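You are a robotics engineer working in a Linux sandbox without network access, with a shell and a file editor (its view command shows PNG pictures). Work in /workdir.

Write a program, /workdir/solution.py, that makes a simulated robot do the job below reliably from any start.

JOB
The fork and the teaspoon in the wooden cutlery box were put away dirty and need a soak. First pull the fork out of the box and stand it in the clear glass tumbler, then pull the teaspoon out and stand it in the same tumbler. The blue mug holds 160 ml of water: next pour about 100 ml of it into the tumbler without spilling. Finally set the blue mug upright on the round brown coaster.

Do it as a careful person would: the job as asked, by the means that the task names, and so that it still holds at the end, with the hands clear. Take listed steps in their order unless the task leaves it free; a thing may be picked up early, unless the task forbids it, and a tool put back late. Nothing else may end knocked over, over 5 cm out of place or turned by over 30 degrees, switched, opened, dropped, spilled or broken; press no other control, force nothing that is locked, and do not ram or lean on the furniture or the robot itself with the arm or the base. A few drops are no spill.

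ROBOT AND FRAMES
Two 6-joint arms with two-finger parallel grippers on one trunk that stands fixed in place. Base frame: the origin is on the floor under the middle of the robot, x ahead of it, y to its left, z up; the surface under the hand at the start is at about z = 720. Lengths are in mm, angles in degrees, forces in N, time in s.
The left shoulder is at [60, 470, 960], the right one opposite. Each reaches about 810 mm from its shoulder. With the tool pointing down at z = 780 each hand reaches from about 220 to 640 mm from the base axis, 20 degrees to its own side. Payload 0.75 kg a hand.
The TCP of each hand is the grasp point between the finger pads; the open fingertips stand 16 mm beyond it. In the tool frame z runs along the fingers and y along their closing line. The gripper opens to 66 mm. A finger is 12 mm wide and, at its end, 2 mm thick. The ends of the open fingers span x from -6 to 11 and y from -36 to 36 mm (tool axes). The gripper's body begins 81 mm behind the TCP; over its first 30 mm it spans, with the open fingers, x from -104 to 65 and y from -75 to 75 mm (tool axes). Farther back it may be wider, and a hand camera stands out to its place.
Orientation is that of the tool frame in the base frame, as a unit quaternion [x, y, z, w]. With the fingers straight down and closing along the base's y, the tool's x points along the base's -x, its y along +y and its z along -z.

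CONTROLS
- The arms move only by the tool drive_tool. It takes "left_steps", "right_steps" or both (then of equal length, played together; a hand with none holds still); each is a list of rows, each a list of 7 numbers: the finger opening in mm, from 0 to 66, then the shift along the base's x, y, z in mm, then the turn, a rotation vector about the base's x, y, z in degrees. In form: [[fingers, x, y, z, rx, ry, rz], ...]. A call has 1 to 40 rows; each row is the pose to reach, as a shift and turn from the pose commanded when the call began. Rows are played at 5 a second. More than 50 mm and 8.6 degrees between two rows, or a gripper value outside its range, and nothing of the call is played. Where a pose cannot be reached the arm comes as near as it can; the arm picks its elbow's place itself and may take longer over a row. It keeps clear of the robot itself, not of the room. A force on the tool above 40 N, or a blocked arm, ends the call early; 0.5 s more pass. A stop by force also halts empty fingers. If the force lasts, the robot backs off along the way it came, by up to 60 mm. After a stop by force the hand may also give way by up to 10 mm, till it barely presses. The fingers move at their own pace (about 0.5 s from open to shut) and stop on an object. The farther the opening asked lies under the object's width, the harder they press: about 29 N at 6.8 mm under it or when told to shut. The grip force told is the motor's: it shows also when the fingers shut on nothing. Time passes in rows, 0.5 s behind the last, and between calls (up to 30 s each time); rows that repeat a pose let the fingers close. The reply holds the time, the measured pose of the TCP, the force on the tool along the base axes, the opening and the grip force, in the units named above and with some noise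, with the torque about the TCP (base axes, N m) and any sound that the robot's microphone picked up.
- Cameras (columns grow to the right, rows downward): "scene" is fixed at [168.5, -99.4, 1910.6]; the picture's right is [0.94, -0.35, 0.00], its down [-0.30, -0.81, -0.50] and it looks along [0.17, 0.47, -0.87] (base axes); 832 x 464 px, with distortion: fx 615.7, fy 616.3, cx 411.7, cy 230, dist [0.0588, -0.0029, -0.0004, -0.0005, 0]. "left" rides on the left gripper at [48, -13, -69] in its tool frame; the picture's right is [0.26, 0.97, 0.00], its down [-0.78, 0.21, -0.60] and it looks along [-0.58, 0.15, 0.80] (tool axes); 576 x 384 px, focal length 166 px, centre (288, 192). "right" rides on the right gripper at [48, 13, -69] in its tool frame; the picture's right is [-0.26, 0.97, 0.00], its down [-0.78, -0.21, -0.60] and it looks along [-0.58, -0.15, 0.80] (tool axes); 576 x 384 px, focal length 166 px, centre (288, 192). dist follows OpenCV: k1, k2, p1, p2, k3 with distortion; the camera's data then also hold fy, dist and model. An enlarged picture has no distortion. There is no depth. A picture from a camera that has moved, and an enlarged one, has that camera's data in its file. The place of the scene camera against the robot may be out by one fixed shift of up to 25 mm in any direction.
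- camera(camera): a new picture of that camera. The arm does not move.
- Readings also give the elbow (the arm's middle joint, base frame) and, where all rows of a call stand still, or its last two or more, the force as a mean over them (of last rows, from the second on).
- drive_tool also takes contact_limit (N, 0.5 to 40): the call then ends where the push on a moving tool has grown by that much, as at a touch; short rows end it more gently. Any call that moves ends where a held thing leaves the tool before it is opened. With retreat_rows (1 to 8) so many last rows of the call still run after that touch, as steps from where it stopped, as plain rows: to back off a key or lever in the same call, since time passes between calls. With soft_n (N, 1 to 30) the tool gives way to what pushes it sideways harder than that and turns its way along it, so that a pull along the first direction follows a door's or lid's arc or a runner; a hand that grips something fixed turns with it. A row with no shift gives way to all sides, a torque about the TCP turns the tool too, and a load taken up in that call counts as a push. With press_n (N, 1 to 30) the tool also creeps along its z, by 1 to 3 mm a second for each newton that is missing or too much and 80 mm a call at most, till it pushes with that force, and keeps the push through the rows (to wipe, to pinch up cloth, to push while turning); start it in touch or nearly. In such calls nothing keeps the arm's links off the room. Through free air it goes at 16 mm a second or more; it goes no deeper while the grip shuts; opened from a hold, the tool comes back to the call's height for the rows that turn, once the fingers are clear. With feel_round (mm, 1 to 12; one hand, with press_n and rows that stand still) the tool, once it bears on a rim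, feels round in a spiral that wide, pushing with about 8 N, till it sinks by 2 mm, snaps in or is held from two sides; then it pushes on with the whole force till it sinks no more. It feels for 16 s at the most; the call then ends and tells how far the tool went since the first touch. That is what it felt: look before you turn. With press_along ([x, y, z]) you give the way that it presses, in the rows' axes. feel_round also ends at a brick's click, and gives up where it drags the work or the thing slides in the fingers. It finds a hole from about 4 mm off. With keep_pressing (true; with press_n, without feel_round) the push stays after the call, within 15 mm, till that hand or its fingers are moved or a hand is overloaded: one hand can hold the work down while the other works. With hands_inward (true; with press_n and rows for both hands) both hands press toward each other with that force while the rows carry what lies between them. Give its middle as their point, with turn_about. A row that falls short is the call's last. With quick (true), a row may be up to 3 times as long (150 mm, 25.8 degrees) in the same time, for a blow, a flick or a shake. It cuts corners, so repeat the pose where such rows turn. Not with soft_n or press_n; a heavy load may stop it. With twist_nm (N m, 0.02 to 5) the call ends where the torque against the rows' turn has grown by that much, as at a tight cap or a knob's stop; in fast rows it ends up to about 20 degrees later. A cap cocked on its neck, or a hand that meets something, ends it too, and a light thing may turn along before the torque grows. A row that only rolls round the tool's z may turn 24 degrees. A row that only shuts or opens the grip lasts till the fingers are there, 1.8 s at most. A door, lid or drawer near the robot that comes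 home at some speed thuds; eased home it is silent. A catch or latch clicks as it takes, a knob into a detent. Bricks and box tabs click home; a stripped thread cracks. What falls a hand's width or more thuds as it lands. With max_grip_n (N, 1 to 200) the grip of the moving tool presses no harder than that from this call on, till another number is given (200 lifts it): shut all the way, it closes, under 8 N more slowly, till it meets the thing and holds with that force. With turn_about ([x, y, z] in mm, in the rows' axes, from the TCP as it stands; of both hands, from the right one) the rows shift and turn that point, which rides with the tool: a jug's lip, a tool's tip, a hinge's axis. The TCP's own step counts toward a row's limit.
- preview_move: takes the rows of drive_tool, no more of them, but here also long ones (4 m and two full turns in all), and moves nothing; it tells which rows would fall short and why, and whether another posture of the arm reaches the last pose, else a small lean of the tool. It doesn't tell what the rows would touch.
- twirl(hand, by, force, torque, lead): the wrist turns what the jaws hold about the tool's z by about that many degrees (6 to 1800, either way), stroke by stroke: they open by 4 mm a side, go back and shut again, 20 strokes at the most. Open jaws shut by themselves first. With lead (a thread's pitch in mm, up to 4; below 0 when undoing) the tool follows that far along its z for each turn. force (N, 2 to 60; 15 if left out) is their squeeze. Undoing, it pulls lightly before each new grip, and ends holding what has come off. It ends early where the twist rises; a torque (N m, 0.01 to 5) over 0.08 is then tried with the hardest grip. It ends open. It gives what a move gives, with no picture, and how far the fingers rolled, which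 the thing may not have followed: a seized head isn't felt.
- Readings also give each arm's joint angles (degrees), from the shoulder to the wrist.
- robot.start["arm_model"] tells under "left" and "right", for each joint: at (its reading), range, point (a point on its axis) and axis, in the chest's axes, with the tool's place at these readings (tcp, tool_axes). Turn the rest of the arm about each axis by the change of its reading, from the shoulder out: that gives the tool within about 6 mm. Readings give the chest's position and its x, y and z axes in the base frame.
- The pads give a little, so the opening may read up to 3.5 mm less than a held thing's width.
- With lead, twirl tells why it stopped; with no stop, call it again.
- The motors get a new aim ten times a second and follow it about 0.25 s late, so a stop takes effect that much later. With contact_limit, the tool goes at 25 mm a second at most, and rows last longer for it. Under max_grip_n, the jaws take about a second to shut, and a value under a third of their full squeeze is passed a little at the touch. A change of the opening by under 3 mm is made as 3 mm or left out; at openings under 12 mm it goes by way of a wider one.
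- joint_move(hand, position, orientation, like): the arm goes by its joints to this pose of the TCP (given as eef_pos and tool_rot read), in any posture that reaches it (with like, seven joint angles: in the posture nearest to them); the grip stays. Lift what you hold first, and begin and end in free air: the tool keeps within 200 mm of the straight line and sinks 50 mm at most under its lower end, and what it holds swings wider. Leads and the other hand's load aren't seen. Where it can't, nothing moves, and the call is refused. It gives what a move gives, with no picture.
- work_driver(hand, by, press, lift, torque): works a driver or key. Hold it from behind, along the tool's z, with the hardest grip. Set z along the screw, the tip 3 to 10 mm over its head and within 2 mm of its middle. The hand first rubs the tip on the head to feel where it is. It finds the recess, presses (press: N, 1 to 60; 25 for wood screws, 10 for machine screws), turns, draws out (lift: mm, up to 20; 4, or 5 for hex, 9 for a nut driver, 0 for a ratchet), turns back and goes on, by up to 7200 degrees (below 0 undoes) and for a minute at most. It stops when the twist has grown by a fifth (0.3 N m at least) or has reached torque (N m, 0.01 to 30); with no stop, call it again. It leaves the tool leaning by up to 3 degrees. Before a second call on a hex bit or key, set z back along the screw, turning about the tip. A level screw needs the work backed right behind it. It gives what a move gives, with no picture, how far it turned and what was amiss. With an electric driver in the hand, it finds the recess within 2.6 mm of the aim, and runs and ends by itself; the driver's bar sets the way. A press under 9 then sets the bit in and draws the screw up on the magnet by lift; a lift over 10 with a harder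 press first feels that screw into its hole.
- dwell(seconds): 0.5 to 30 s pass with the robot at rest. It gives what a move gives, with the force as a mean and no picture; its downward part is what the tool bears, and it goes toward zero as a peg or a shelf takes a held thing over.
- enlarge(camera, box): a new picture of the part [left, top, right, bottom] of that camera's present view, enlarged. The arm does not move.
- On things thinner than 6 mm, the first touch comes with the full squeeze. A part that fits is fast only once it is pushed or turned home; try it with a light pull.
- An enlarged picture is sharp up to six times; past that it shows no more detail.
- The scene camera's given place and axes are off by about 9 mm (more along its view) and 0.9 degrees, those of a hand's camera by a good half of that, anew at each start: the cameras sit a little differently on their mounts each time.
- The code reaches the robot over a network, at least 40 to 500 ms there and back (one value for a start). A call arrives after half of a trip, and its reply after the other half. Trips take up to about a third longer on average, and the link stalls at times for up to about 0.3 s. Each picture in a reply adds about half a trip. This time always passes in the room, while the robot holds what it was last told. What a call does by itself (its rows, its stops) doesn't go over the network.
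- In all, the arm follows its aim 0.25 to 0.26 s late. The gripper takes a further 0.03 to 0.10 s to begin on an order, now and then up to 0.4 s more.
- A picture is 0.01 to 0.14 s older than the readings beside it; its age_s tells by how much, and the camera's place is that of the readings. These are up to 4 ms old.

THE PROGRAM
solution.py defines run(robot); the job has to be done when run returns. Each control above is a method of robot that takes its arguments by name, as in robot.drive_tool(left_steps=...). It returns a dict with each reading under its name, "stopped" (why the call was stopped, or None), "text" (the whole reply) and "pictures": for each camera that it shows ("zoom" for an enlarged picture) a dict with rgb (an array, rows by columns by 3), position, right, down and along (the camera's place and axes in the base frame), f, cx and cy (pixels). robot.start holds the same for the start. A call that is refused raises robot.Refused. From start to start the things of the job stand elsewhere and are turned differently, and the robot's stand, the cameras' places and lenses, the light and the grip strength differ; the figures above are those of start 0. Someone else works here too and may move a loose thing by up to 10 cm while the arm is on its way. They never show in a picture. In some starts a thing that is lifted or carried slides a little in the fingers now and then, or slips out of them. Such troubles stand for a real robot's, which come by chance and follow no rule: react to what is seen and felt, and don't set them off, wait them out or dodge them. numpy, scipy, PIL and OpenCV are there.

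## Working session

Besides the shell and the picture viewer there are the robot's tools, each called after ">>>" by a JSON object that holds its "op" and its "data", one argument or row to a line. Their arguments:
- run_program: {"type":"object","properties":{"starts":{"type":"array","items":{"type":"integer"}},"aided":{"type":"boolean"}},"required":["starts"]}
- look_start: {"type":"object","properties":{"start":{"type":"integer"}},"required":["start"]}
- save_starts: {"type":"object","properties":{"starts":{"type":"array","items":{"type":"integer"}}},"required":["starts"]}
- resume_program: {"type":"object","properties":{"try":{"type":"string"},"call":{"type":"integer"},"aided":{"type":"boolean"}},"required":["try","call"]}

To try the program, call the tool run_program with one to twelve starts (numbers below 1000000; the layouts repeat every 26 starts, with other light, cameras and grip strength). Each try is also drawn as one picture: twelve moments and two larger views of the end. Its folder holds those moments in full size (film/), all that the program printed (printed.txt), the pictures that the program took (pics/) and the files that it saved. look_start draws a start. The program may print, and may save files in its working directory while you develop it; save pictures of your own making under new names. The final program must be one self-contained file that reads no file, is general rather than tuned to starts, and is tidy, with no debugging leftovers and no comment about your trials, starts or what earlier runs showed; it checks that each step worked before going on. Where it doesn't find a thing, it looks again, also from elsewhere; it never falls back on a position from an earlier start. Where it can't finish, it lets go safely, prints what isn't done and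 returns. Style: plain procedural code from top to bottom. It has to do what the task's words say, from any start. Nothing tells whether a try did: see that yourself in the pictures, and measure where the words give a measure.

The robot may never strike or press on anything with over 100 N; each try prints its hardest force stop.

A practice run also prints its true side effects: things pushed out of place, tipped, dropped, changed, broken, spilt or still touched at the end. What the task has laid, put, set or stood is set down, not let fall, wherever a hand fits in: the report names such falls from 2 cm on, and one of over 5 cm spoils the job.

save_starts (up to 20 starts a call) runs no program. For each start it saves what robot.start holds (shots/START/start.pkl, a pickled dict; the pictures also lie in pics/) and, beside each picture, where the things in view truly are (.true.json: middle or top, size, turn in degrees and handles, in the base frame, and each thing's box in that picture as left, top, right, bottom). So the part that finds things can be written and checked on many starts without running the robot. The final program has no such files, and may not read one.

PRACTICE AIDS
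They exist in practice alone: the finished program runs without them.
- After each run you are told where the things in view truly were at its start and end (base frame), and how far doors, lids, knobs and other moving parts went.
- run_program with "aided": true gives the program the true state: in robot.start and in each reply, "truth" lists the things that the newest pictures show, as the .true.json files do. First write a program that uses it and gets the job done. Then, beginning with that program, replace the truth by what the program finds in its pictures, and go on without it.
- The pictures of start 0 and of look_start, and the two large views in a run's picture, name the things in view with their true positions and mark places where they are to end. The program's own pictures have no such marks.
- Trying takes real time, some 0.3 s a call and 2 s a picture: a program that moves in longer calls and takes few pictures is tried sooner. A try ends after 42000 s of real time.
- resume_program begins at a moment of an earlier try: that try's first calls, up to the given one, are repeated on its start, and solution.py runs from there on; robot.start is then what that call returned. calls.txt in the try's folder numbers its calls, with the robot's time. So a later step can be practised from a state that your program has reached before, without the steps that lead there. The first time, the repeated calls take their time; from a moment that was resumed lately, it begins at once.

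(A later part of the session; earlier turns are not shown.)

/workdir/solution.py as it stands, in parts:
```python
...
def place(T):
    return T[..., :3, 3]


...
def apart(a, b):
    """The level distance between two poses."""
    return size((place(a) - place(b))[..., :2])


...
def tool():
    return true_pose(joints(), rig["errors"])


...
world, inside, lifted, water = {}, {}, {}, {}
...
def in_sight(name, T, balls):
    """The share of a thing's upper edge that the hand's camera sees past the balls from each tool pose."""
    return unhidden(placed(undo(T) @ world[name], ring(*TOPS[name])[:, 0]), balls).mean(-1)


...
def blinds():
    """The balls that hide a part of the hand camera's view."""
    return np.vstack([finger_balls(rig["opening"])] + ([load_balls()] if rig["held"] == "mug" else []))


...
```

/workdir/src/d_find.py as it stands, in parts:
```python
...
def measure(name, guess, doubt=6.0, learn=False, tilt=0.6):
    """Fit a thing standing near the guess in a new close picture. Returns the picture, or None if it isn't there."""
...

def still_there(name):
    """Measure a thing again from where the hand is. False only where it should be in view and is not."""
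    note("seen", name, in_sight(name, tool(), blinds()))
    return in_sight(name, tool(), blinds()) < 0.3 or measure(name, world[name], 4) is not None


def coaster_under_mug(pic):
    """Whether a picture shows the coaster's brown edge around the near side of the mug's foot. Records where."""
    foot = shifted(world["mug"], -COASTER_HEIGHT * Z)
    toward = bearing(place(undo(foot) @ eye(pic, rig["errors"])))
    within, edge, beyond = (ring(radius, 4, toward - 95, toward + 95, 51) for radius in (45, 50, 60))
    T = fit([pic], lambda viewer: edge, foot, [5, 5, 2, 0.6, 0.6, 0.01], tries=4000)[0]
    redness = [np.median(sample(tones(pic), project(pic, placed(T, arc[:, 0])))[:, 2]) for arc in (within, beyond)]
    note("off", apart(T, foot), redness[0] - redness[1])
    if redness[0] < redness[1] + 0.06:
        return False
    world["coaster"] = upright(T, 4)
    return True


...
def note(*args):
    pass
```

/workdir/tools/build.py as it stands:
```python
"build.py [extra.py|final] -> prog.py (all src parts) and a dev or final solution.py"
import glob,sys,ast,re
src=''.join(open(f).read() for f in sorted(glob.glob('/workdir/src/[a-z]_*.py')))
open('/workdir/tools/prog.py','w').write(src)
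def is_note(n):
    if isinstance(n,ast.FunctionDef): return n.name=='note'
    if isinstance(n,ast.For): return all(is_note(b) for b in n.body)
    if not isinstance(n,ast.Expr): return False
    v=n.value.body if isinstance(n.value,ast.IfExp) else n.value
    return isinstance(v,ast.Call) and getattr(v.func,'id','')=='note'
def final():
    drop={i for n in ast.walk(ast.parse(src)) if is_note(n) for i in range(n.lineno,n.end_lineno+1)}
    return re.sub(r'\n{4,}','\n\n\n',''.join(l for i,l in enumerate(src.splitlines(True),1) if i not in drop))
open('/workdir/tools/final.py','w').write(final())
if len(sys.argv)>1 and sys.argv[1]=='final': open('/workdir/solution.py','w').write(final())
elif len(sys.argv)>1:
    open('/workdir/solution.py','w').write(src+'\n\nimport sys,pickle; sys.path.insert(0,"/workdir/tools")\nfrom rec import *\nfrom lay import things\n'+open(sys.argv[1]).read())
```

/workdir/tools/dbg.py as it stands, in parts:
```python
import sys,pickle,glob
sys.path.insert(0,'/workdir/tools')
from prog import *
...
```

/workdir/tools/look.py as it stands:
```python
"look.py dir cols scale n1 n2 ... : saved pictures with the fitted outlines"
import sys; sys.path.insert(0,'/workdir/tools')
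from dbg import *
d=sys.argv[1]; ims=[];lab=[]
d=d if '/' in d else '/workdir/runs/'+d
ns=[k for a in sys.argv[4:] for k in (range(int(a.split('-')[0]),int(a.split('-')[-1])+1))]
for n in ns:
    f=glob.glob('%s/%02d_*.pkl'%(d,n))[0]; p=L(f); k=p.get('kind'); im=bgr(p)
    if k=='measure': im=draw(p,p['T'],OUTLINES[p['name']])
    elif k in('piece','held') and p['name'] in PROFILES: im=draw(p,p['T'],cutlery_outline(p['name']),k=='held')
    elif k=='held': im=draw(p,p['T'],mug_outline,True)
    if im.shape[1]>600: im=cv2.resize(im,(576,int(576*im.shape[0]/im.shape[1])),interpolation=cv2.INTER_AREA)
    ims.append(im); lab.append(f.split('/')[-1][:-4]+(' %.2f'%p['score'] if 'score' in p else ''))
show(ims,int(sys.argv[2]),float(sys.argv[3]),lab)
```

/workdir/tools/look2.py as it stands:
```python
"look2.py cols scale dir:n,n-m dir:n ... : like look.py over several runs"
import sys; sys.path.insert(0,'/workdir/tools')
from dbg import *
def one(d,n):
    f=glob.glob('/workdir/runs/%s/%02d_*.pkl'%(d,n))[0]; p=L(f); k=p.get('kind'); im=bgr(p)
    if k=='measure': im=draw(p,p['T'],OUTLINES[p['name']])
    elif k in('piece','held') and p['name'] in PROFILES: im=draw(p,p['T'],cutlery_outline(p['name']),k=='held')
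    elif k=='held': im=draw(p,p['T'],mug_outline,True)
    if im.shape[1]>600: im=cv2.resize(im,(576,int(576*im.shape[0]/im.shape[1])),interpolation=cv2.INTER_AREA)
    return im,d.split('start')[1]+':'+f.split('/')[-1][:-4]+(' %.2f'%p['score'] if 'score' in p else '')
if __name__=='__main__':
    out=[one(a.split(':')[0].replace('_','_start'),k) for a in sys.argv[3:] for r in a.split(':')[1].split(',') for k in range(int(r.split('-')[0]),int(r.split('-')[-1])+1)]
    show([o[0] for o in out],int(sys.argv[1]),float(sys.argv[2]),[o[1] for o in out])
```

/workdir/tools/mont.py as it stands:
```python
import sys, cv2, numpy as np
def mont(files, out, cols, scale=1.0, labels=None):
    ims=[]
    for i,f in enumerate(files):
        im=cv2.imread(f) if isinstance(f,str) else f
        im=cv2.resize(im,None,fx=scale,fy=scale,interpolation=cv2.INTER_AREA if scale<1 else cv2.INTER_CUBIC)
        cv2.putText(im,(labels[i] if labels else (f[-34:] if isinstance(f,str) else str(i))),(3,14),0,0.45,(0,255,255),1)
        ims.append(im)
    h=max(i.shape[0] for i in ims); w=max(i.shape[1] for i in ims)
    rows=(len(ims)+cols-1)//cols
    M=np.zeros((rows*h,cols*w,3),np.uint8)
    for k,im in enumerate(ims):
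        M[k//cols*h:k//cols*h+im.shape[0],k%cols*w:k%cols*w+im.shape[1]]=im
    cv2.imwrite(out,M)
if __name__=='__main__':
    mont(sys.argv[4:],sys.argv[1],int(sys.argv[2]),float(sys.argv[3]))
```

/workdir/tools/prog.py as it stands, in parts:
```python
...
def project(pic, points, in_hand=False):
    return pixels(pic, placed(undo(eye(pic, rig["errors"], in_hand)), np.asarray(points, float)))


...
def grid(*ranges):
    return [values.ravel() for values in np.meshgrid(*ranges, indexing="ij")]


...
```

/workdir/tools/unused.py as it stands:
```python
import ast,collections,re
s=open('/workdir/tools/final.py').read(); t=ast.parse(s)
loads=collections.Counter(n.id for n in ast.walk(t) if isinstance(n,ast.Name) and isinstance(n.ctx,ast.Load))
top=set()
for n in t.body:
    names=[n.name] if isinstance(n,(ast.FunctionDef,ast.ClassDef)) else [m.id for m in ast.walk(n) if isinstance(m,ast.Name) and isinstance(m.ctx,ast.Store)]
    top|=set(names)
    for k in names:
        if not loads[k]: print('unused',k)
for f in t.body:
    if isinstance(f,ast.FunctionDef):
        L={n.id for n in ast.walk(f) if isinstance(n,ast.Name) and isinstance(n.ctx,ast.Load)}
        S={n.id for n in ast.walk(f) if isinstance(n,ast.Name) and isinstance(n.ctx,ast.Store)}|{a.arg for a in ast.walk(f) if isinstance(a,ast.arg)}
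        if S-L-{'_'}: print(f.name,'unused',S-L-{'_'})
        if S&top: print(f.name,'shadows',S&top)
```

```bash
cd /workdir && for s in 132 150 151 140; do echo == $s; grep -E "MISLED|retry|STOP|seen|poured|water|off" runs/054_start$s/log.txt | cut -c1-170; done
```

```text
== 132
MISLED box [-45.3  36.8   0. ]
 16 c53 t106 seen box 1.0
 19 c64 t135 seen box 1.0
MISLED tumbler [66.1 11.3  0. ]
 23 c77 t162 seen tumbler 1.0
 26 c88 t182 seen tumbler 1.0
 29 c96 t193 seen tumbler 1.0
MISLED box [-68.2 -38.5   0. ]
 35 c116 t234 seen box 1.0
 38 c127 t253 seen box 0.85
MISLED tumbler [26.3 89.6  0. ]
 42 c141 t282 seen tumbler 0.3
 49 c162 t318 seen tumbler 0.3
 52 c171 t331 seen tumbler 1.0
 60 c189 t365 water 49.25 0.074 tilt 0.0 ml 161 w 66.0
MISLED mug [ -8.4 -76.    0. ]
 61 c194 t381 seen mug 0.8
 64 c205 t404 seen mug 0.775
 66 c213 t415 water 49.0 0.079 tilt 0.7 ml 160 w 4.1
 67 c217 t423 water 48.75 0.081 tilt 1.6 ml 159 w 4.1
MISLED tumbler [ 4.  73.4  0. ]
 68 c221 t439 seen tumbler 0.45
 77 c242 t481 seen tumbler 0.45
 79 c246 t484 water 49.5 0.082 tilt 33.8 ml 162 w 3.7
 80 c249 t490 water 46.75 0.036 tilt 44.6 ml 151 w 3.7
 81 c253 t497 water 19.75 0.079 tilt 43.9 ml 58 w 3.4
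 81 c253 t497 poured 75.14753763036539 {'full': 160.6121574394206, 'poured': 102.95789004055433}
 81 c253 t497 snap poured [ 359.6 -329.8  905.2] w 3.4
MISLED coaster [ -7.8 -61.    0. ]
 82 c258 t512 seen coaster 0.3
 84 c262 t515 water 21.0 0.033 tilt 0.6 ml 54 w 3.4
 85 c271 t535 water 35.75 0.024 tilt 0.0 ml 110 w 65.6
 85 c271 t535 off 21.09852215202222 -0.047419604
 85 c271 t535 retry the mug does not stand in the middle of the coaster
 86 c274 t539 off 20.648557676336388 -0.052810095
 88 c284 t567 seen mug 0.825
 91 c295 t588 seen mug 0.8
 93 c304 t601 water 17.0 0.062 tilt 4.3 ml 39 w 3.7
 94 c308 t609 water 21.75 0.042 tilt 3.0 ml 57 w 3.7
 96 c317 t629 seen coaster 0.325
 98 c321 t632 water 21.75 0.036 tilt 0.1 ml 57 w 3.7
 99 c333 t657 water 23.25 0.041 tilt 0.0 ml 63 w 66.0
 99 c333 t657 off 0.38444514301608673 0.14183217
== 150
MISLED box [-46.  -53.7   0. ]
 16 c52 t96 seen box 1.0
 19 c63 t114 seen box 1.0
MISLED tumbler [-56.   44.7   0. ]
 23 c76 t144 seen tumbler 0.225
 25 c82 t153 seen tumbler 0.725
 26 c85 t159 retry the fork went past the tumbler
 28 c95 t178 seen tumbler 0.175
 30 c101 t186 seen tumbler 0.65
MISLED box [-25.4 -93.9   0. ]
 36 c121 t223 seen box 1.0
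 40 c137 t254 seen box 0.775
MISLED tumbler [52.5 40.7  0. ]
 44 c151 t284 seen tumbler 0.0
 46 c157 t292 seen tumbler 0.65
 47 c160 t298 retry the teaspoon went past the tumbler
 53 c180 t330 seen tumbler 0.0
 55 c186 t339 seen tumbler 1.0
 63 c204 t369 water 49.0 0.071 tilt 0.0 ml 160 w 66.0
MISLED mug [ 11.2 -58.1   0. ]
 64 c209 t384 seen mug 0.8
 67 c220 t404 seen mug 0.775
 69 c229 t417 water 49.0 0.095 tilt 0.9 ml 160 w 3.7
 70 c233 t424 water 49.0 0.096 tilt 0.5 ml 160 w 3.7
MISLED tumbler [ 62.7 -33.4   0. ]
 71 c237 t437 seen tumbler 0.425
 80 c258 t474 seen tumbler 0.525
 82 c262 t477 water 49.25 0.093 tilt 30.9 ml 161 w 3.7
 83 c265 t482 water 46.5 0.058 tilt 45.0 ml 150 w 3.7
 84 c269 t489 water 18.5 0.081 tilt 43.8 ml 54 w 3.7
 84 c269 t489 poured 75.34685149229023 {'full': 159.67290505673395, 'poured': 105.55491681646768}
 84 c269 t489 snap poured [ 461.6 -297.4  897.3] w 3.7
MISLED coaster [-91.9  12.6   0. ]
 85 c274 t503 seen coaster 0.475
 87 c278 t505 water 46.75 0.047 tilt 0.3 ml 151 w 3.7
 88 c287 t525 water 22.5 0.050 tilt 0.0 ml 60 w 65.7
 88 c287 t525 off 14.568392484492096 -0.0202986
 88 c287 t525 retry the mug does not stand in the middle of the coaster
 89 c290 t527 off 14.76058401718328 -0.013524637
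 90 c295 t540 seen mug 0.825
 92 c301 t548 water 49.5 0.026 tilt 1.6 ml 162 w 4.7
 93 c305 t555 water 19.75 0.032 tilt 2.1 ml 50 w 4.7
 95 c315 t584 seen coaster 0.425
 97 c319 t586 water 24.5 0.062 tilt 3.3 ml 68 w 4.3
 98 c331 t610 water 21.25 0.054 tilt 0.0 ml 55 w 66.0
 98 c331 t610 off 2.784113611806668 0.15419826
== 151
MISLED box [ -2.9 -62.6   0. ]
 16 c52 t99 seen box 1.0
 20 c68 t127 seen box 1.0
MISLED tumbler [54.3 56.3  0. ]
 24 c82 t157 seen tumbler 0.0
 26 c88 t166 seen tumbler 0.65
 27 c91 t172 retry the fork went past the tumbler
 29 c101 t192 seen tumbler 0.0
 31 c107 t200 seen tumbler 0.6
MISLED box [-53.  -40.3   0. ]
 37 c127 t236 seen box 0.725
 40 c138 t255 seen box 0.65
MISLED tumbler [ 0.7 87.4  0. ]
 44 c151 t283 seen tumbler 0.0
     c156 follow STOP err [ 0.   2.4  1.2 -2.  -0.3  1.8] lever [  0. 461. 325. -56. -45.   0.] F [2. 4. 0.] q [ 50.  15. 121.  83.  24. -70.] w 1.5 33.0
 45 c156 t295 retry a move ended early: stopped in row 18 (right hand): the force on the tool passed its limit at 45 N (the readings are from after the stop); the command
 53 c186 t348 seen tumbler 0.0
 55 c192 t356 seen tumbler 0.55
 63 c210 t383 water 49.5 0.059 tilt 0.0 ml 162 w 66.1
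MISLED mug [ 31.4 -66.5   0. ]
 64 c215 t399 seen mug 0.8
 67 c226 t415 seen mug 0.825
 69 c235 t427 water 46.0 0.053 tilt 2.7 ml 148 w 3.8
 70 c239 t433 water 46.5 0.047 tilt 3.3 ml 150 w 3.8
MISLED tumbler [82.2  0.2  0. ]
 71 c243 t444 seen tumbler 0.425
 81 c269 t486 seen tumbler 0.425
 83 c273 t489 water 48.25 0.067 tilt 32.6 ml 157 w 3.8
 84 c276 t494 water 48.25 0.052 tilt 45.3 ml 157 w 3.8
 85 c280 t501 water 19.0 0.052 tilt 44.2 ml 56 w 3.4
 85 c280 t501 poured 74.94822376844056 {'full': 161.55140982210727, 'poured': 105.77064555946433}
 85 c280 t501 snap poured [ 307.8 -193.3  894.1] w 3.4
MISLED coaster [-84.7 -26.    0. ]
 86 c286 t523 seen coaster 0.45
 88 c290 t526 water 60.0 0.003 tilt 1.0 ml 201 w 3.4
 89 c300 t546 water 35.5 0.036 tilt 0.0 ml 109 w 65.7
 89 c300 t546 off 22.681201123298862 -0.078550845
 89 c300 t546 retry the mug does not stand in the middle of the coaster
 90 c303 t548 off 22.7169957057175 -0.070805304
 91 c308 t559 seen mug 0.8
 93 c315 t569 water 47.0 0.082 tilt 2.5 ml 152 w 4.6
 94 c319 t575 water 48.25 0.034 tilt 3.8 ml 157 w 4.6
 96 c328 t593 seen coaster 0.325
 98 c332 t595 water 47.5 0.066 tilt 0.8 ml 154 w 4.6
 99 c341 t614 water 22.5 0.049 tilt 0.0 ml 60 w 66.1
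 99 c341 t614 off 2.005903318452124 0.14547844
== 140
MISLED box [  4.5 -58.6   0. ]
 16 c52 t112 seen box 1.0
 19 c63 t133 seen box 1.0
MISLED tumbler [ 72.9 -52.4   0. ]
 23 c79 t167 seen tumbler 0.425
 26 c90 t186 seen tumbler 0.425
 29 c98 t198 seen tumbler 1.0
MISLED box [-52.3 -74.7   0. ]
 35 c118 t243 seen box 1.0
 38 c129 t265 seen box 0.85
MISLED tumbler [61.8 -5.3  0. ]
 42 c143 t296 seen tumbler 0.0
 44 c149 t305 seen tumbler 1.0
 45 c152 t313 retry the teaspoon went past the tumbler
 51 c172 t351 seen tumbler 0.0
 53 c179 t362 seen tumbler 1.0
 61 c197 t395 water 50.0 0.081 tilt 0.0 ml 163 w 66.0
MISLED mug [ -3.8 -55.4   0. ]
 62 c202 t411 seen mug 0.8
 65 c213 t433 seen mug 0.8
 67 c219 t442 water 49.0 0.059 tilt 0.9 ml 160 w 3.9
 68 c223 t450 water 48.0 0.049 tilt 0.8 ml 156 w 3.9
MISLED tumbler [-56.3  72.1   0. ]
 69 c228 t468 seen tumbler 0.35
 78 c249 t503 seen tumbler 0.325
 80 c253 t507 water 49.5 0.094 tilt 31.9 ml 162 w 3.7
 81 c256 t512 water 48.0 0.048 tilt 44.2 ml 156 w 3.7
 82 c260 t520 water 19.75 0.077 tilt 44.2 ml 58 w 3.5
 82 c260 t520 poured 74.54959604459087 {'full': 163.4299145874806, 'poured': 105.56265221343493}
 82 c260 t520 snap poured [ 390.4 -211.4  904. ] w 3.5
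MISLED coaster [-38.9 -53.1   0. ]
 83 c266 t546 seen coaster 0.5
 86 c278 t574 seen coaster 0.475
 88 c282 t578 water 22.0 0.028 tilt 0.5 ml 58 w 3.5
 89 c292 t599 water 20.25 0.047 tilt 0.0 ml 52 w 65.5
 89 c292 t599 off 1.9451783841777612 0.14812364
```

```bash
cd /workdir && for s in 132 150 151 140; do echo == $s; grep -A1 -E "seen coaster" runs/054_start$s/log.txt | cut -c1-170; done; grep -n "GOOD_FIT" src/*.py | head -3; grep -h -A1 "seen coaster" runs/051_start*/log.txt runs/039_start*/log.txt | grep -v '^--' | cut -c1-130
```

```text
== 132
 82 c258 t512 seen coaster 0.3
 82 c260 t513 measure coaster 0.61 [ 448.4 -276.8  723.7] moved [-13.    7.4   0.7] [-0.  -0.1  0. ] 
--
 96 c317 t629 seen coaster 0.325
 96 c319 t630 measure coaster 0.57 [ 470.5 -223.9  723.6] moved [ 1.3  0.  -0.9] [ 0.1 -0.   0. ] 
== 150
 85 c274 t503 seen coaster 0.475
 85 c276 t504 measure coaster 0.51 [355.6  -3.5 724.1] moved [ 9.4 15.  -0.3] [ 0. -0. -0.] 
--
 95 c315 t584 seen coaster 0.425
 95 c317 t585 measure coaster 0.56 [438.5 -31.7 724.4] moved [ 0.5 -0.8 -0.8] [ 0. -0.  0.] 
== 151
 86 c286 t523 seen coaster 0.45
 86 c288 t525 measure coaster 0.61 [ 383.8 -160.6  721.1] moved [15.9  4.4  0.4] [-0.  0.  0.] 
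--
 96 c328 t593 seen coaster 0.325
 96 c330 t594 measure coaster 0.52 [ 452.8 -139.5  721.7] moved [-0.4  1.8 -0.1] [-0. -0.  0.] 
== 140
 83 c266 t546 seen coaster 0.5
 83 c268 t548 measure coaster 0.39 [ 471.3 -230.3  722.3] moved [16.1 -8.9 -0.6] [ 0.  -0.1  0. ] 
--
 86 c278 t574 seen coaster 0.475
 86 c280 t576 measure coaster 0.67 [ 494.  -167.1  723.8] moved [ 0.3 -0.2 -0.3] [ 0. -0.  0.] 
src/d_find.py:31:GOOD_FIT = {"box": 0.42, "tumbler": 0.36, "mug": 0.4, "coaster": 0.42}
src/d_find.py:132:                   tries=12000 if name == "box" else 4000, learn_above=GOOD_FIT[name] + 0.05 if learn else None)
src/d_find.py:134:    if score < GOOD_FIT[name]:
 60 c195 t391 seen coaster 0.35
 60 c197 t392 held mug 0.64 [  1.4 -37.7  61.8] moved [ 0.3  0.5 -0.3] [ 0.4 -0.4 -0. ] 
 53 c166 t326 seen coaster 0.325
 53 c168 t328 held mug 0.71 [-3.9 36.  66.2] moved [ 3.4 -3.9 -0.7] [-2.7 -3.1  0.7] 
 62 c214 t414 seen coaster 0.475
 62 c216 t415 measure coaster 0.75 [403.  -91.2 721.7] moved [ 0.3 -0.7  0.2] [ 0. -0. -0.] 
 52 c166 t314 seen coaster 0.4
 52 c168 t315 held mug 0.71 [ 1.1 37.6 60.2] moved [-0.1  0.1 -0.1] [-0.2  0.2 -0.2] 
 61 c213 t446 seen coaster 0.375
 61 c215 t447 held mug 0.60 [-11.5 -36.2  66.3] moved [ 0.1 -0.7  0.2] [-0.2 -0.2  0.2] 
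 54 c172 t322 seen coaster 0.45
 54 c174 t324 measure coaster 0.73 [ 480.  -204.6  721.2] moved [-1.4 -0.3  0.2] [-0. -0.  0.] 
 52 c170 t323 seen coaster 0.375
 52 c172 t324 held mug 0.43 [  7.3 -37.3  64.6] moved [ 0.7  0.9 -0.7] [ 0.8 -0.7  0. ] 
 62 c208 t434 seen coaster 0.325
 62 c210 t435 held mug 0.53 [  6.1 -37.3  62.5] moved [ 0.3 -0.2 -0.3] [-0.1 -0.3  0. ] 
 60 c193 t356 seen coaster 0.425
 60 c195 t357 held mug 0.71 [  1.3 -34.5  79.5] moved [ 0.2 -2.2 -2.9] [-1.2 -0.3  0.6] 
 66 c224 t421 seen coaster 0.3
 66 c226 t422 held mug 0.63 [-2.5 42.1 62.4] moved [ 0.3 -1.4 -0.4] [-1.1  0.1 -0.3] 
 66 c225 t442 seen coaster 0.35
 66 c227 t444 held mug 0.71 [-11.3  36.4  65.6] moved [ 0.2 -0.3  0. ] [-0.6  0.  -0.3] 
 51 c170 t293 seen coaster 0.25
 51 c172 t294 held mug 0.60 [ -6.4 -43.3  64.3] moved [0.5 0.5 0.3] [ 0.2 -0.5 -0.1] 
 63 c212 t439 seen coaster 0.525
 63 c214 t441 measure coaster 0.71 [ 476.5 -155.6  722.4] moved [-1.1  0.9 -0.5] [ 0. -0. -0.] 
 51 c168 t296 seen coaster 0.55
 51 c170 t297 measure coaster 0.72 [443.7 -57.1 723. ] moved [-0.7 -1.6  0.6] [ 0.  0. -0.] 
 55 c176 t355 seen coaster 0.425
 55 c178 t357 held mug 0.66 [ 3.5 36.8 69.1] moved [ 0.2  1.  -1.2] [ 1.3 -0.4 -0.3] 
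 50 c162 t330 seen coaster 0.45
 50 c164 t331 measure coaster 0.79 [440.8 -94.1 722.8] moved [-2.8 -1.9  0. ] [0. 0. 0.] 
 55 c179 t329 seen coaster 0.375
 55 c181 t330 held mug 0.68 [ 3.5 35.9 67.3] moved [ 0.3 -0.3 -0.3] [-0.2  0.1  0.2] 
 51 c167 t329 seen coaster 0.475
 51 c169 t330 measure coaster 0.62 [439.1 -32.4 724.4] moved [ 0.3 -1.1 -1. ] [ 0. -0. -0.] 
```

```bash
cd /workdir && python3 tools/look2.py 3 0.8 054_132:82,96 054_150:85,95 054_151:86,96
```

```text
(no output)
```

View /workdir/v/a.png

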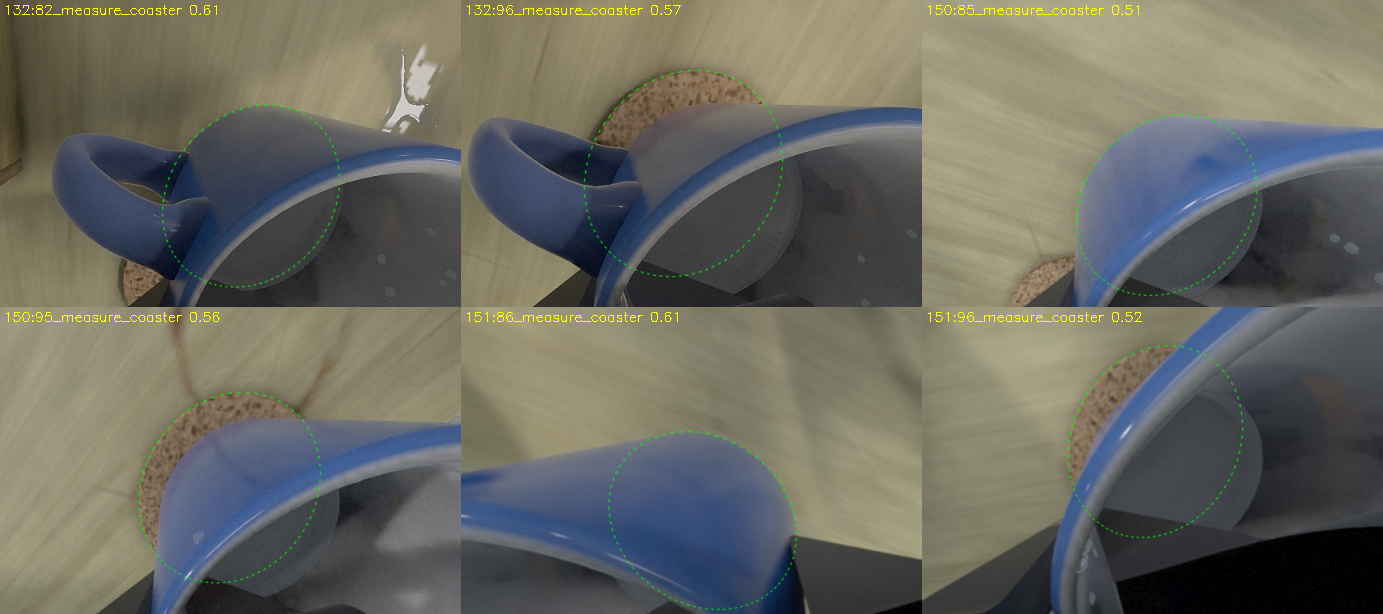

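```bash
cd /workdir && python3 - <<'E'
import glob,re,numpy as np,collections
D=collections.defaultdict(list)
for f in glob.glob('runs/051_start*/log.txt')+glob.glob('runs/039_start*/log.txt')+glob.glob('runs/054_start*/log.txt'):
    L=open(f).read().splitlines()
    for a,b in zip(L,L[1:]):
        m=re.search(r'seen (\w+)',a); n=re.search(r'measure (\w+) ([\d.]+) .*moved \[([^\]]*)\]',b)
        if m and n and m[1]==n[1]:
            v=np.array(n[3].split(),float); D[m[1]].append((round(float(np.hypot(*v[:2])),1),float(n[2])))
for k,v in D.items(): print(k,len(v),sorted(v,reverse=True)[:22])
E
sed -n 1,200p runs/054_start132/log.txt | grep -E "measure (coaster|tumbler)" | cut -c1-110
python3 tools/look2.py 3 0.8 054_132:3,4,5,82,85,99
```

```text
box 63 [(16.0, 0.27), (12.2, 0.16), (11.5, 0.19), (9.7, 0.08), (8.8, 0.16), (8.0, 0.68), (6.7, 0.12), (5.6, 0.06), (5.4, 0.61), (5.1, 0.15), (5.0, 0.65), (5.0, 0.58), (3.9, 0.66), (3.7, 0.67), (3.5, 0.61), (3.4, 0.67), (3.3, 0.64), (3.3, 0.63), (3.2, 0.71), (3.2, 0.59), (3.0, 0.62), (2.9, 0.7)]
tumbler 97 [(14.2, 0.17), (12.5, 0.15), (11.0, 0.28), (9.8, 0.01), (9.5, 0.18), (9.5, 0.11), (9.4, 0.14), (8.0, 0.29), (7.6, 0.12), (7.1, 0.07), (6.6, 0.36), (6.5, 0.58), (5.5, 0.65), (5.2, 0.53), (5.2, 0.52), (4.7, 0.67), (4.7, 0.24), (4.3, 0.7), (3.9, 0.2), (3.8, 0.77), (3.8, 0.36), (3.7, 0.35)]
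mug 48 [(4.1, 0.45), (3.6, 0.66), (3.4, 0.62), (3.2, 0.58), (3.0, 0.62), (2.1, 0.22), (2.0, 0.82), (2.0, 0.63), (1.9, 0.84), (1.9, 0.68), (1.7, 0.86), (1.7, 0.75), (1.7, 0.69), (1.5, 0.03), (1.4, 0.83), (1.4, 0.75), (1.2, 0.69), (1.2, 0.61), (1.1, 0.86), (1.1, 0.81), (1.1, 0.8), (1.1, 0.76)]
coaster 14 [(18.4, 0.39), (17.7, 0.51), (16.5, 0.61), (15.0, 0.61), (3.4, 0.79), (1.8, 0.52), (1.7, 0.72), (1.4, 0.73), (1.4, 0.71), (1.3, 0.57), (1.1, 0.62), (0.9, 0.56), (0.8, 0.75), (0.4, 0.67)]
 12 c41 t71 measure coaster 0.72 [ 470.9 -223.6  723.1] moved [-7.1  2.4  3.1] [ 0.5 -0.4 -0. ] 
 14 c47 t83 measure tumbler 0.68 [ 289.2 -310.1  723. ] moved [-2.8 -0.1  3. ] [ 0.3 -0.1 -0. ] 
 22 c76 t158 measure tumbler 0.64 [ 288.8 -309.1  721.9] moved [-0.3  1.5 -1.1] [ 0.6 -0.2  0. ] 
 23 c79 t164 measure tumbler 0.11 [ 362.  -292.8  722.8] moved [7.4 5.9 0.9] [ 0.  -0.1 -0. ] 
 24 c82 t170 measure tumbler 0.16 [ 368.  -293.3  721.3] moved [13.5  5.4 -0.6] [0.1 0.  0. ] 
 25 c87 t177 measure tumbler 0.66 [ 288.3 -309.   721.2] moved [-0.2  1.7 -0.7] [ 0.4 -0.   0. ] 
 26 c90 t183 measure tumbler 0.71 [ 286.5 -310.8  723.4] moved [-1.8 -1.1  2.2] [0.1 0.3 0. ] 
 29 c98 t196 measure tumbler 0.66 [ 288.1 -310.9  722.5] moved [ 1.   0.1 -0.9] [-0.   0.2 -0. ] 
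 30 c104 t208 measure tumbler 0.74 [ 286.4 -308.8  721.3] moved [-1.9  2.1 -1.2] [0.3 0.2 0. ] 
 31 c109 t216 measure tumbler 0.73 [ 288.  -308.7  722. ] moved [1.3 0.6 0.8] [ 0.3 -0.3  0. ] 
 41 c140 t276 measure tumbler 0.62 [ 287.5 -308.5  723.7] moved [-0.   0.7  1.6] [-0.1 -0.3  0. ] 
 42 c143 t283 measure tumbler 0.18 [ 313.5 -218.1  723.6] moved [ 0.2  0.6 -0.1] [-0.  0.  0.] 
 43 c146 t290 measure tumbler 0.08 [ 313.5 -233.8  725.1] moved [  0.2 -15.    1.4] [ 0.3 -0.3 -0. ] 
 44 c151 t296 measure tumbler 0.62 [ 286.3 -308.   723.5] moved [ 3.   0.7 -0.2] [-0.1  0.1 -0. ] 
 45 c154 t301 measure tumbler 0.67 [ 288.  -308.4  723.8] moved [ 1.5 -0.6  0.3] [-0.1 -0.  -0. ] 
 46 c159 t309 measure tumbler 0.71 [ 287.4 -309.8  723.6] moved [-0.5 -1.6 -0.2] [-0.4 -0.3  0. ] 
 49 c164 t319 measure tumbler 0.74 [ 287.1 -308.2  723.5] moved [ 0.2  1.  -0.1] [-0. -0. -0.] 
 52 c173 t333 measure tumbler 0.65 [ 287.5 -307.4  721.3] moved [ 0.5  0.8 -2.2] [-0.3 -0.7 -0. ] 
 53 c179 t348 measure tumbler 0.71 [ 287.8 -310.7  722.4] moved [ 1.4 -3.8  1.1] [-0.4 -0.1 -0. ] 
 54 c184 t357 measure tumbler 0.73 [ 289.2 -310.1  722. ] moved [ 1.5  0.1 -0.4] [-0.3 -0.8 -0. ] 
 67 c220 t434 measure tumbler 0.59 [ 285.6 -307.3  723.8] moved [-2.3  2.4  1.9] [ 0.5 -0.1  0. ] 
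 68 c223 t440 measure tumbler 0.20 [ 285.5 -234.6  723.3] moved [-3.9  0.1 -0.5] [-0.1 -0.   0. ] 
 69 c226 t448 measure tumbler 0.14 [ 288.1 -230.1  722.2] moved [-1.4  4.6 -1.7] [-0.  -0.1  0. ] 
 70 c231 t454 measure tumbler 0.58 [ 285.4 -307.1  724. ] moved [ 1.9 -0.4  0.2] [ 0.6 -0.   0. ] 
 71 c234 t459 measure tumbler 0.60 [ 289.6 -308.7  720.6] moved [ 4.3 -0.7 -3.4] [-0.2 -0.4  0. ] 
 72 c239 t469 measure tumbler 0.61 [ 288.1 -310.   722.2] moved [-0.9 -1.6  1.6] [ 0.1 -0.2  0. ] 
 77 c244 t482 measure tumbler 0.50 [ 289.9 -308.5  722.2] moved [ 2.1  1.7 -0. ] [ 0.5 -0.3  0. ] 
 81 c257 t507 measure coaster 0.75 [ 469.2 -223.3  723. ] moved [-1.6  0.4 -0.1] [-0.1 -0.7 -0. ] 
 82 c260 t513 measure coaster 0.61 [ 448.4 -276.8  723.7] moved [-13.    7.4   0.7] [-0.  -0.1  0. ] 
 94 c311 t616 measure coaster 0.15 [ 435.4 -270.   722.9] moved [-13.    6.8  -0.9] [-0.1  0.   0. ] 
 95 c316 t622 measure coaster 0.76 [ 469.2 -223.9  724.4] moved [-3.2 -1.   0.7] [ 0.6 -1.1 -0. ] 
 96 c319 t630 measure coaster 0.57 [ 470.5 -223.9  723.6] moved [ 1.3  0.  -0.9] [ 0.1 -0.   0. ] 
 99 c336 t663 measure tumbler 0.68 [ 288.5 -307.6  721.6] moved [-1.   1.7 -0.6] [ 1.1  0.2 -0. ] 
100 c341 t671 measure tumbler 0.69 [ 290.3 -310.8  721.5] moved [ 1.6 -1.4 -0.1] [-0.5 -1.4 -0. ] 
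```

View /workdir/runs/054_start132/film.png

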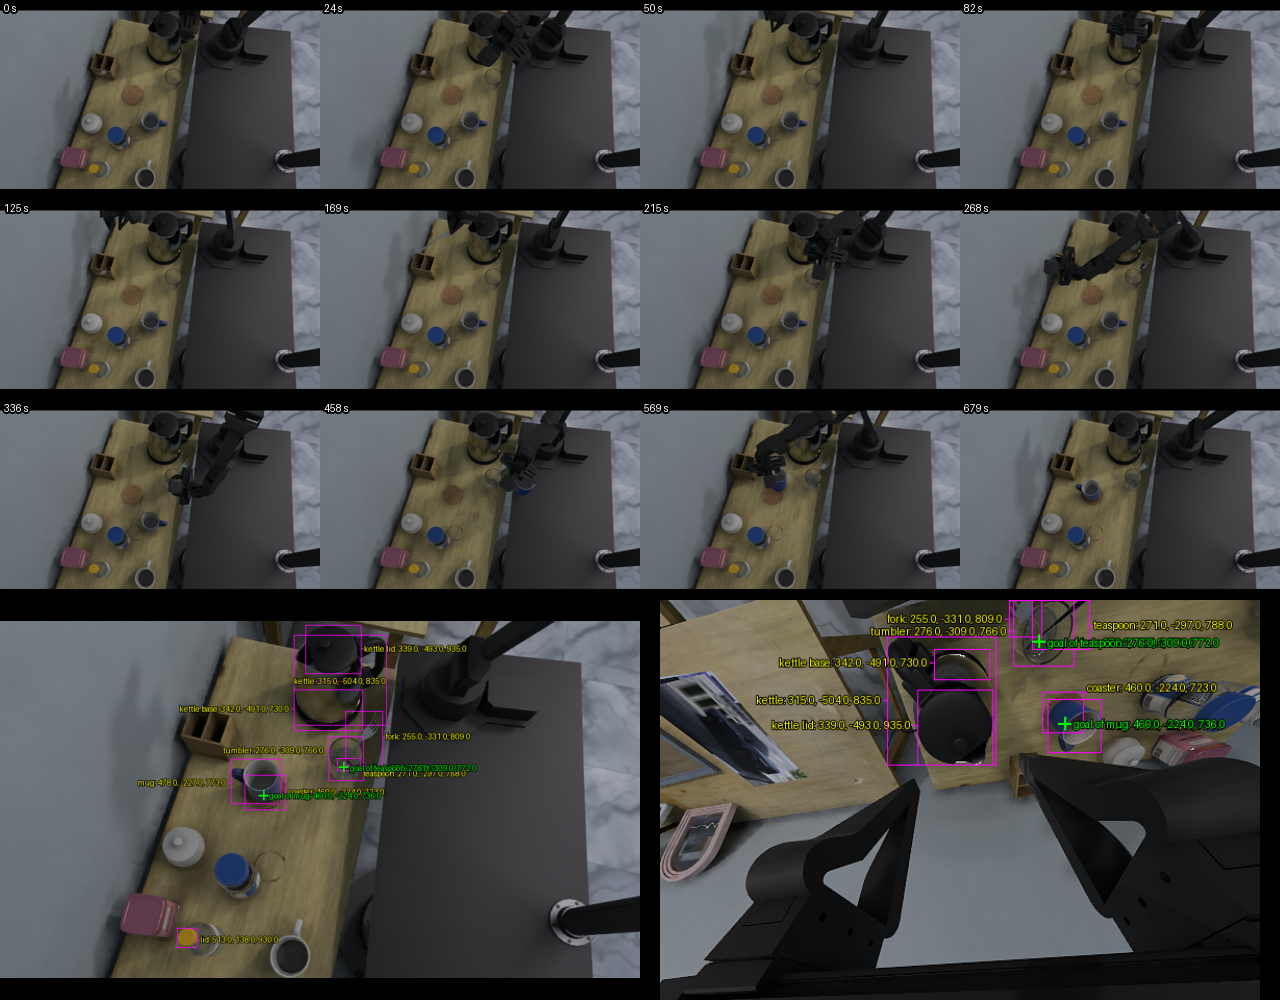

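```bash
cd /workdir && cat > v/t63.py <<'E'
import sys; sys.path.insert(0,'/workdir/tools')
from dbg import *
d='/workdir/runs/054_start132/'
p=L(glob.glob(d+'82_*.pkl')[0])
h,w=p['rgb'].shape[:2]
x,y=grid(np.arange(300,560,2.),np.arange(-450,-150,2.)); P=np.c_[x,y,0*x+722]
uv=project(p,P); spot=P[np.argmin(np.hypot(uv[:,0]-.89*w,uv[:,1]-.28*h))]; print(spot)
tiles=[]
for f in sorted(glob.glob(d+'[0-9]*_*.pkl'),key=lambda f:int(f.split('/')[-1].split('_')[0])):
    n=int(f.split('/')[-1].split('_')[0])
    if n not in (1,2,3,4,5,12,14,22,67,81,82,85,94,95,99): continue
    p=L(f)
    X_,Y_=np.meshgrid(np.arange(-80,80,.6),np.arange(-80,80,.6)); Q=spot+np.stack([X_,Y_,0*X_],-1)
    uv=project(p,Q).astype(np.float32); t=cv2.remap(np.ascontiguousarray(p['rgb'][...,::-1]),uv[...,0],uv[...,1],cv2.INTER_CUBIC)
    if t[133,133].sum()>0: cv2.putText(t,str(n),(5,20),0,.6,(0,255,255),1); tiles.append(t)
while len(tiles)%5: tiles.append(0*tiles[0])
cv2.imwrite('/workdir/v/a.png',np.vstack([np.hstack(tiles[i:i+5]) for i in range(0,len(tiles),5)]))
E
python3 v/t63.py
```

```text
[ 384. -340.  722.]
```

View /workdir/v/a.png

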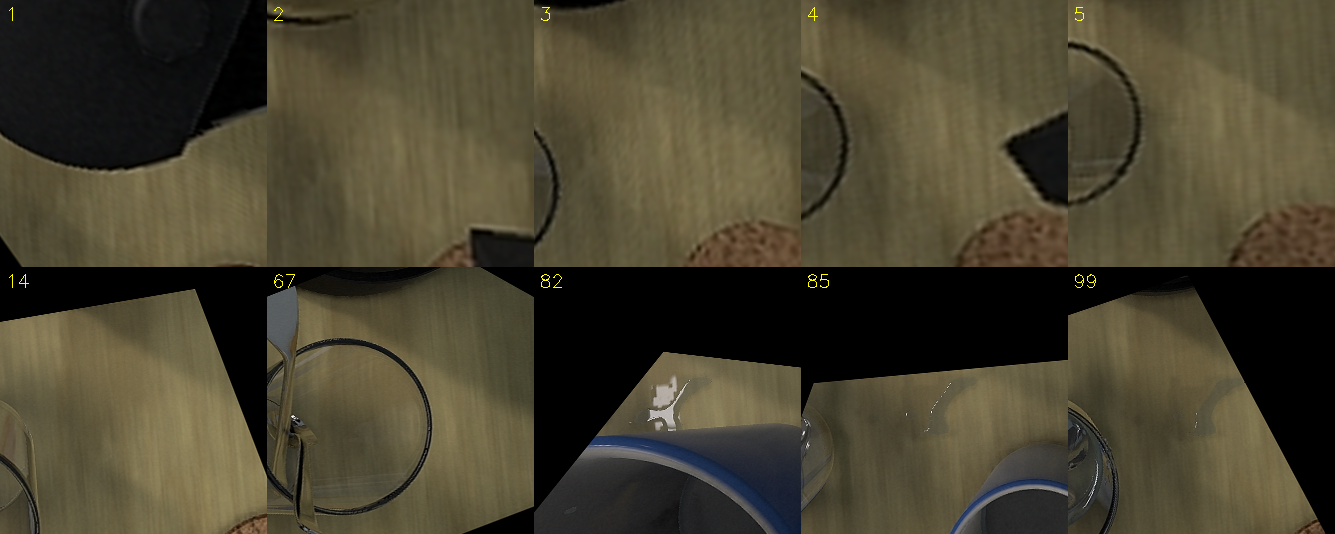

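```bash
cd /workdir && python3 - <<'E'
p='src/d_find.py'; s=open(p).read()
old=s[s.index('def still_there(name):'):s.index('def coaster_under_mug')]
new='''def still_there(name):
    """Measure a thing again from where the hand is. False only where it should be in view and is not in its place."""
    note("seen", name, in_sight(name, tool(), blinds()))
    if in_sight(name, tool(), blinds()) < 0.3:
        return True
    before = dict(world)
    if measure(name, world[name], 4) is not None and apart(world[name], before[name]) < 12:
        return True
    world.update(before)
    return False


'''
open(p,'w').write(s.replace(old,new))
E
python3 tools/build.py final; awk 'length>120' solution.py; python3 tools/unused.py; grep -nE "note|open\(|pickle|truth|/workdir" solution.py; wc -l solution.py; python3 -c "
import importlib.util as u;s=u.spec_from_file_location('s','/workdir/solution.py');m=u.module_from_spec(s);s.loader.exec_module(m);print(m.run)"; cp solution.py tools/final_055.py; rm -rf src_055; cp -r src src_055; md5sum solution.py
```

```text
unused run
finger_outline unused {'viewer'}
coaster_outline unused {'viewer'}
cutlery_outline unused {'viewer'}
coaster_under_mug unused {'viewer'}
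1773 solution.py
<function run at 0x7faf104c9620>
eab9f0f63758d7d44c743ffb59452fe2  solution.py
```

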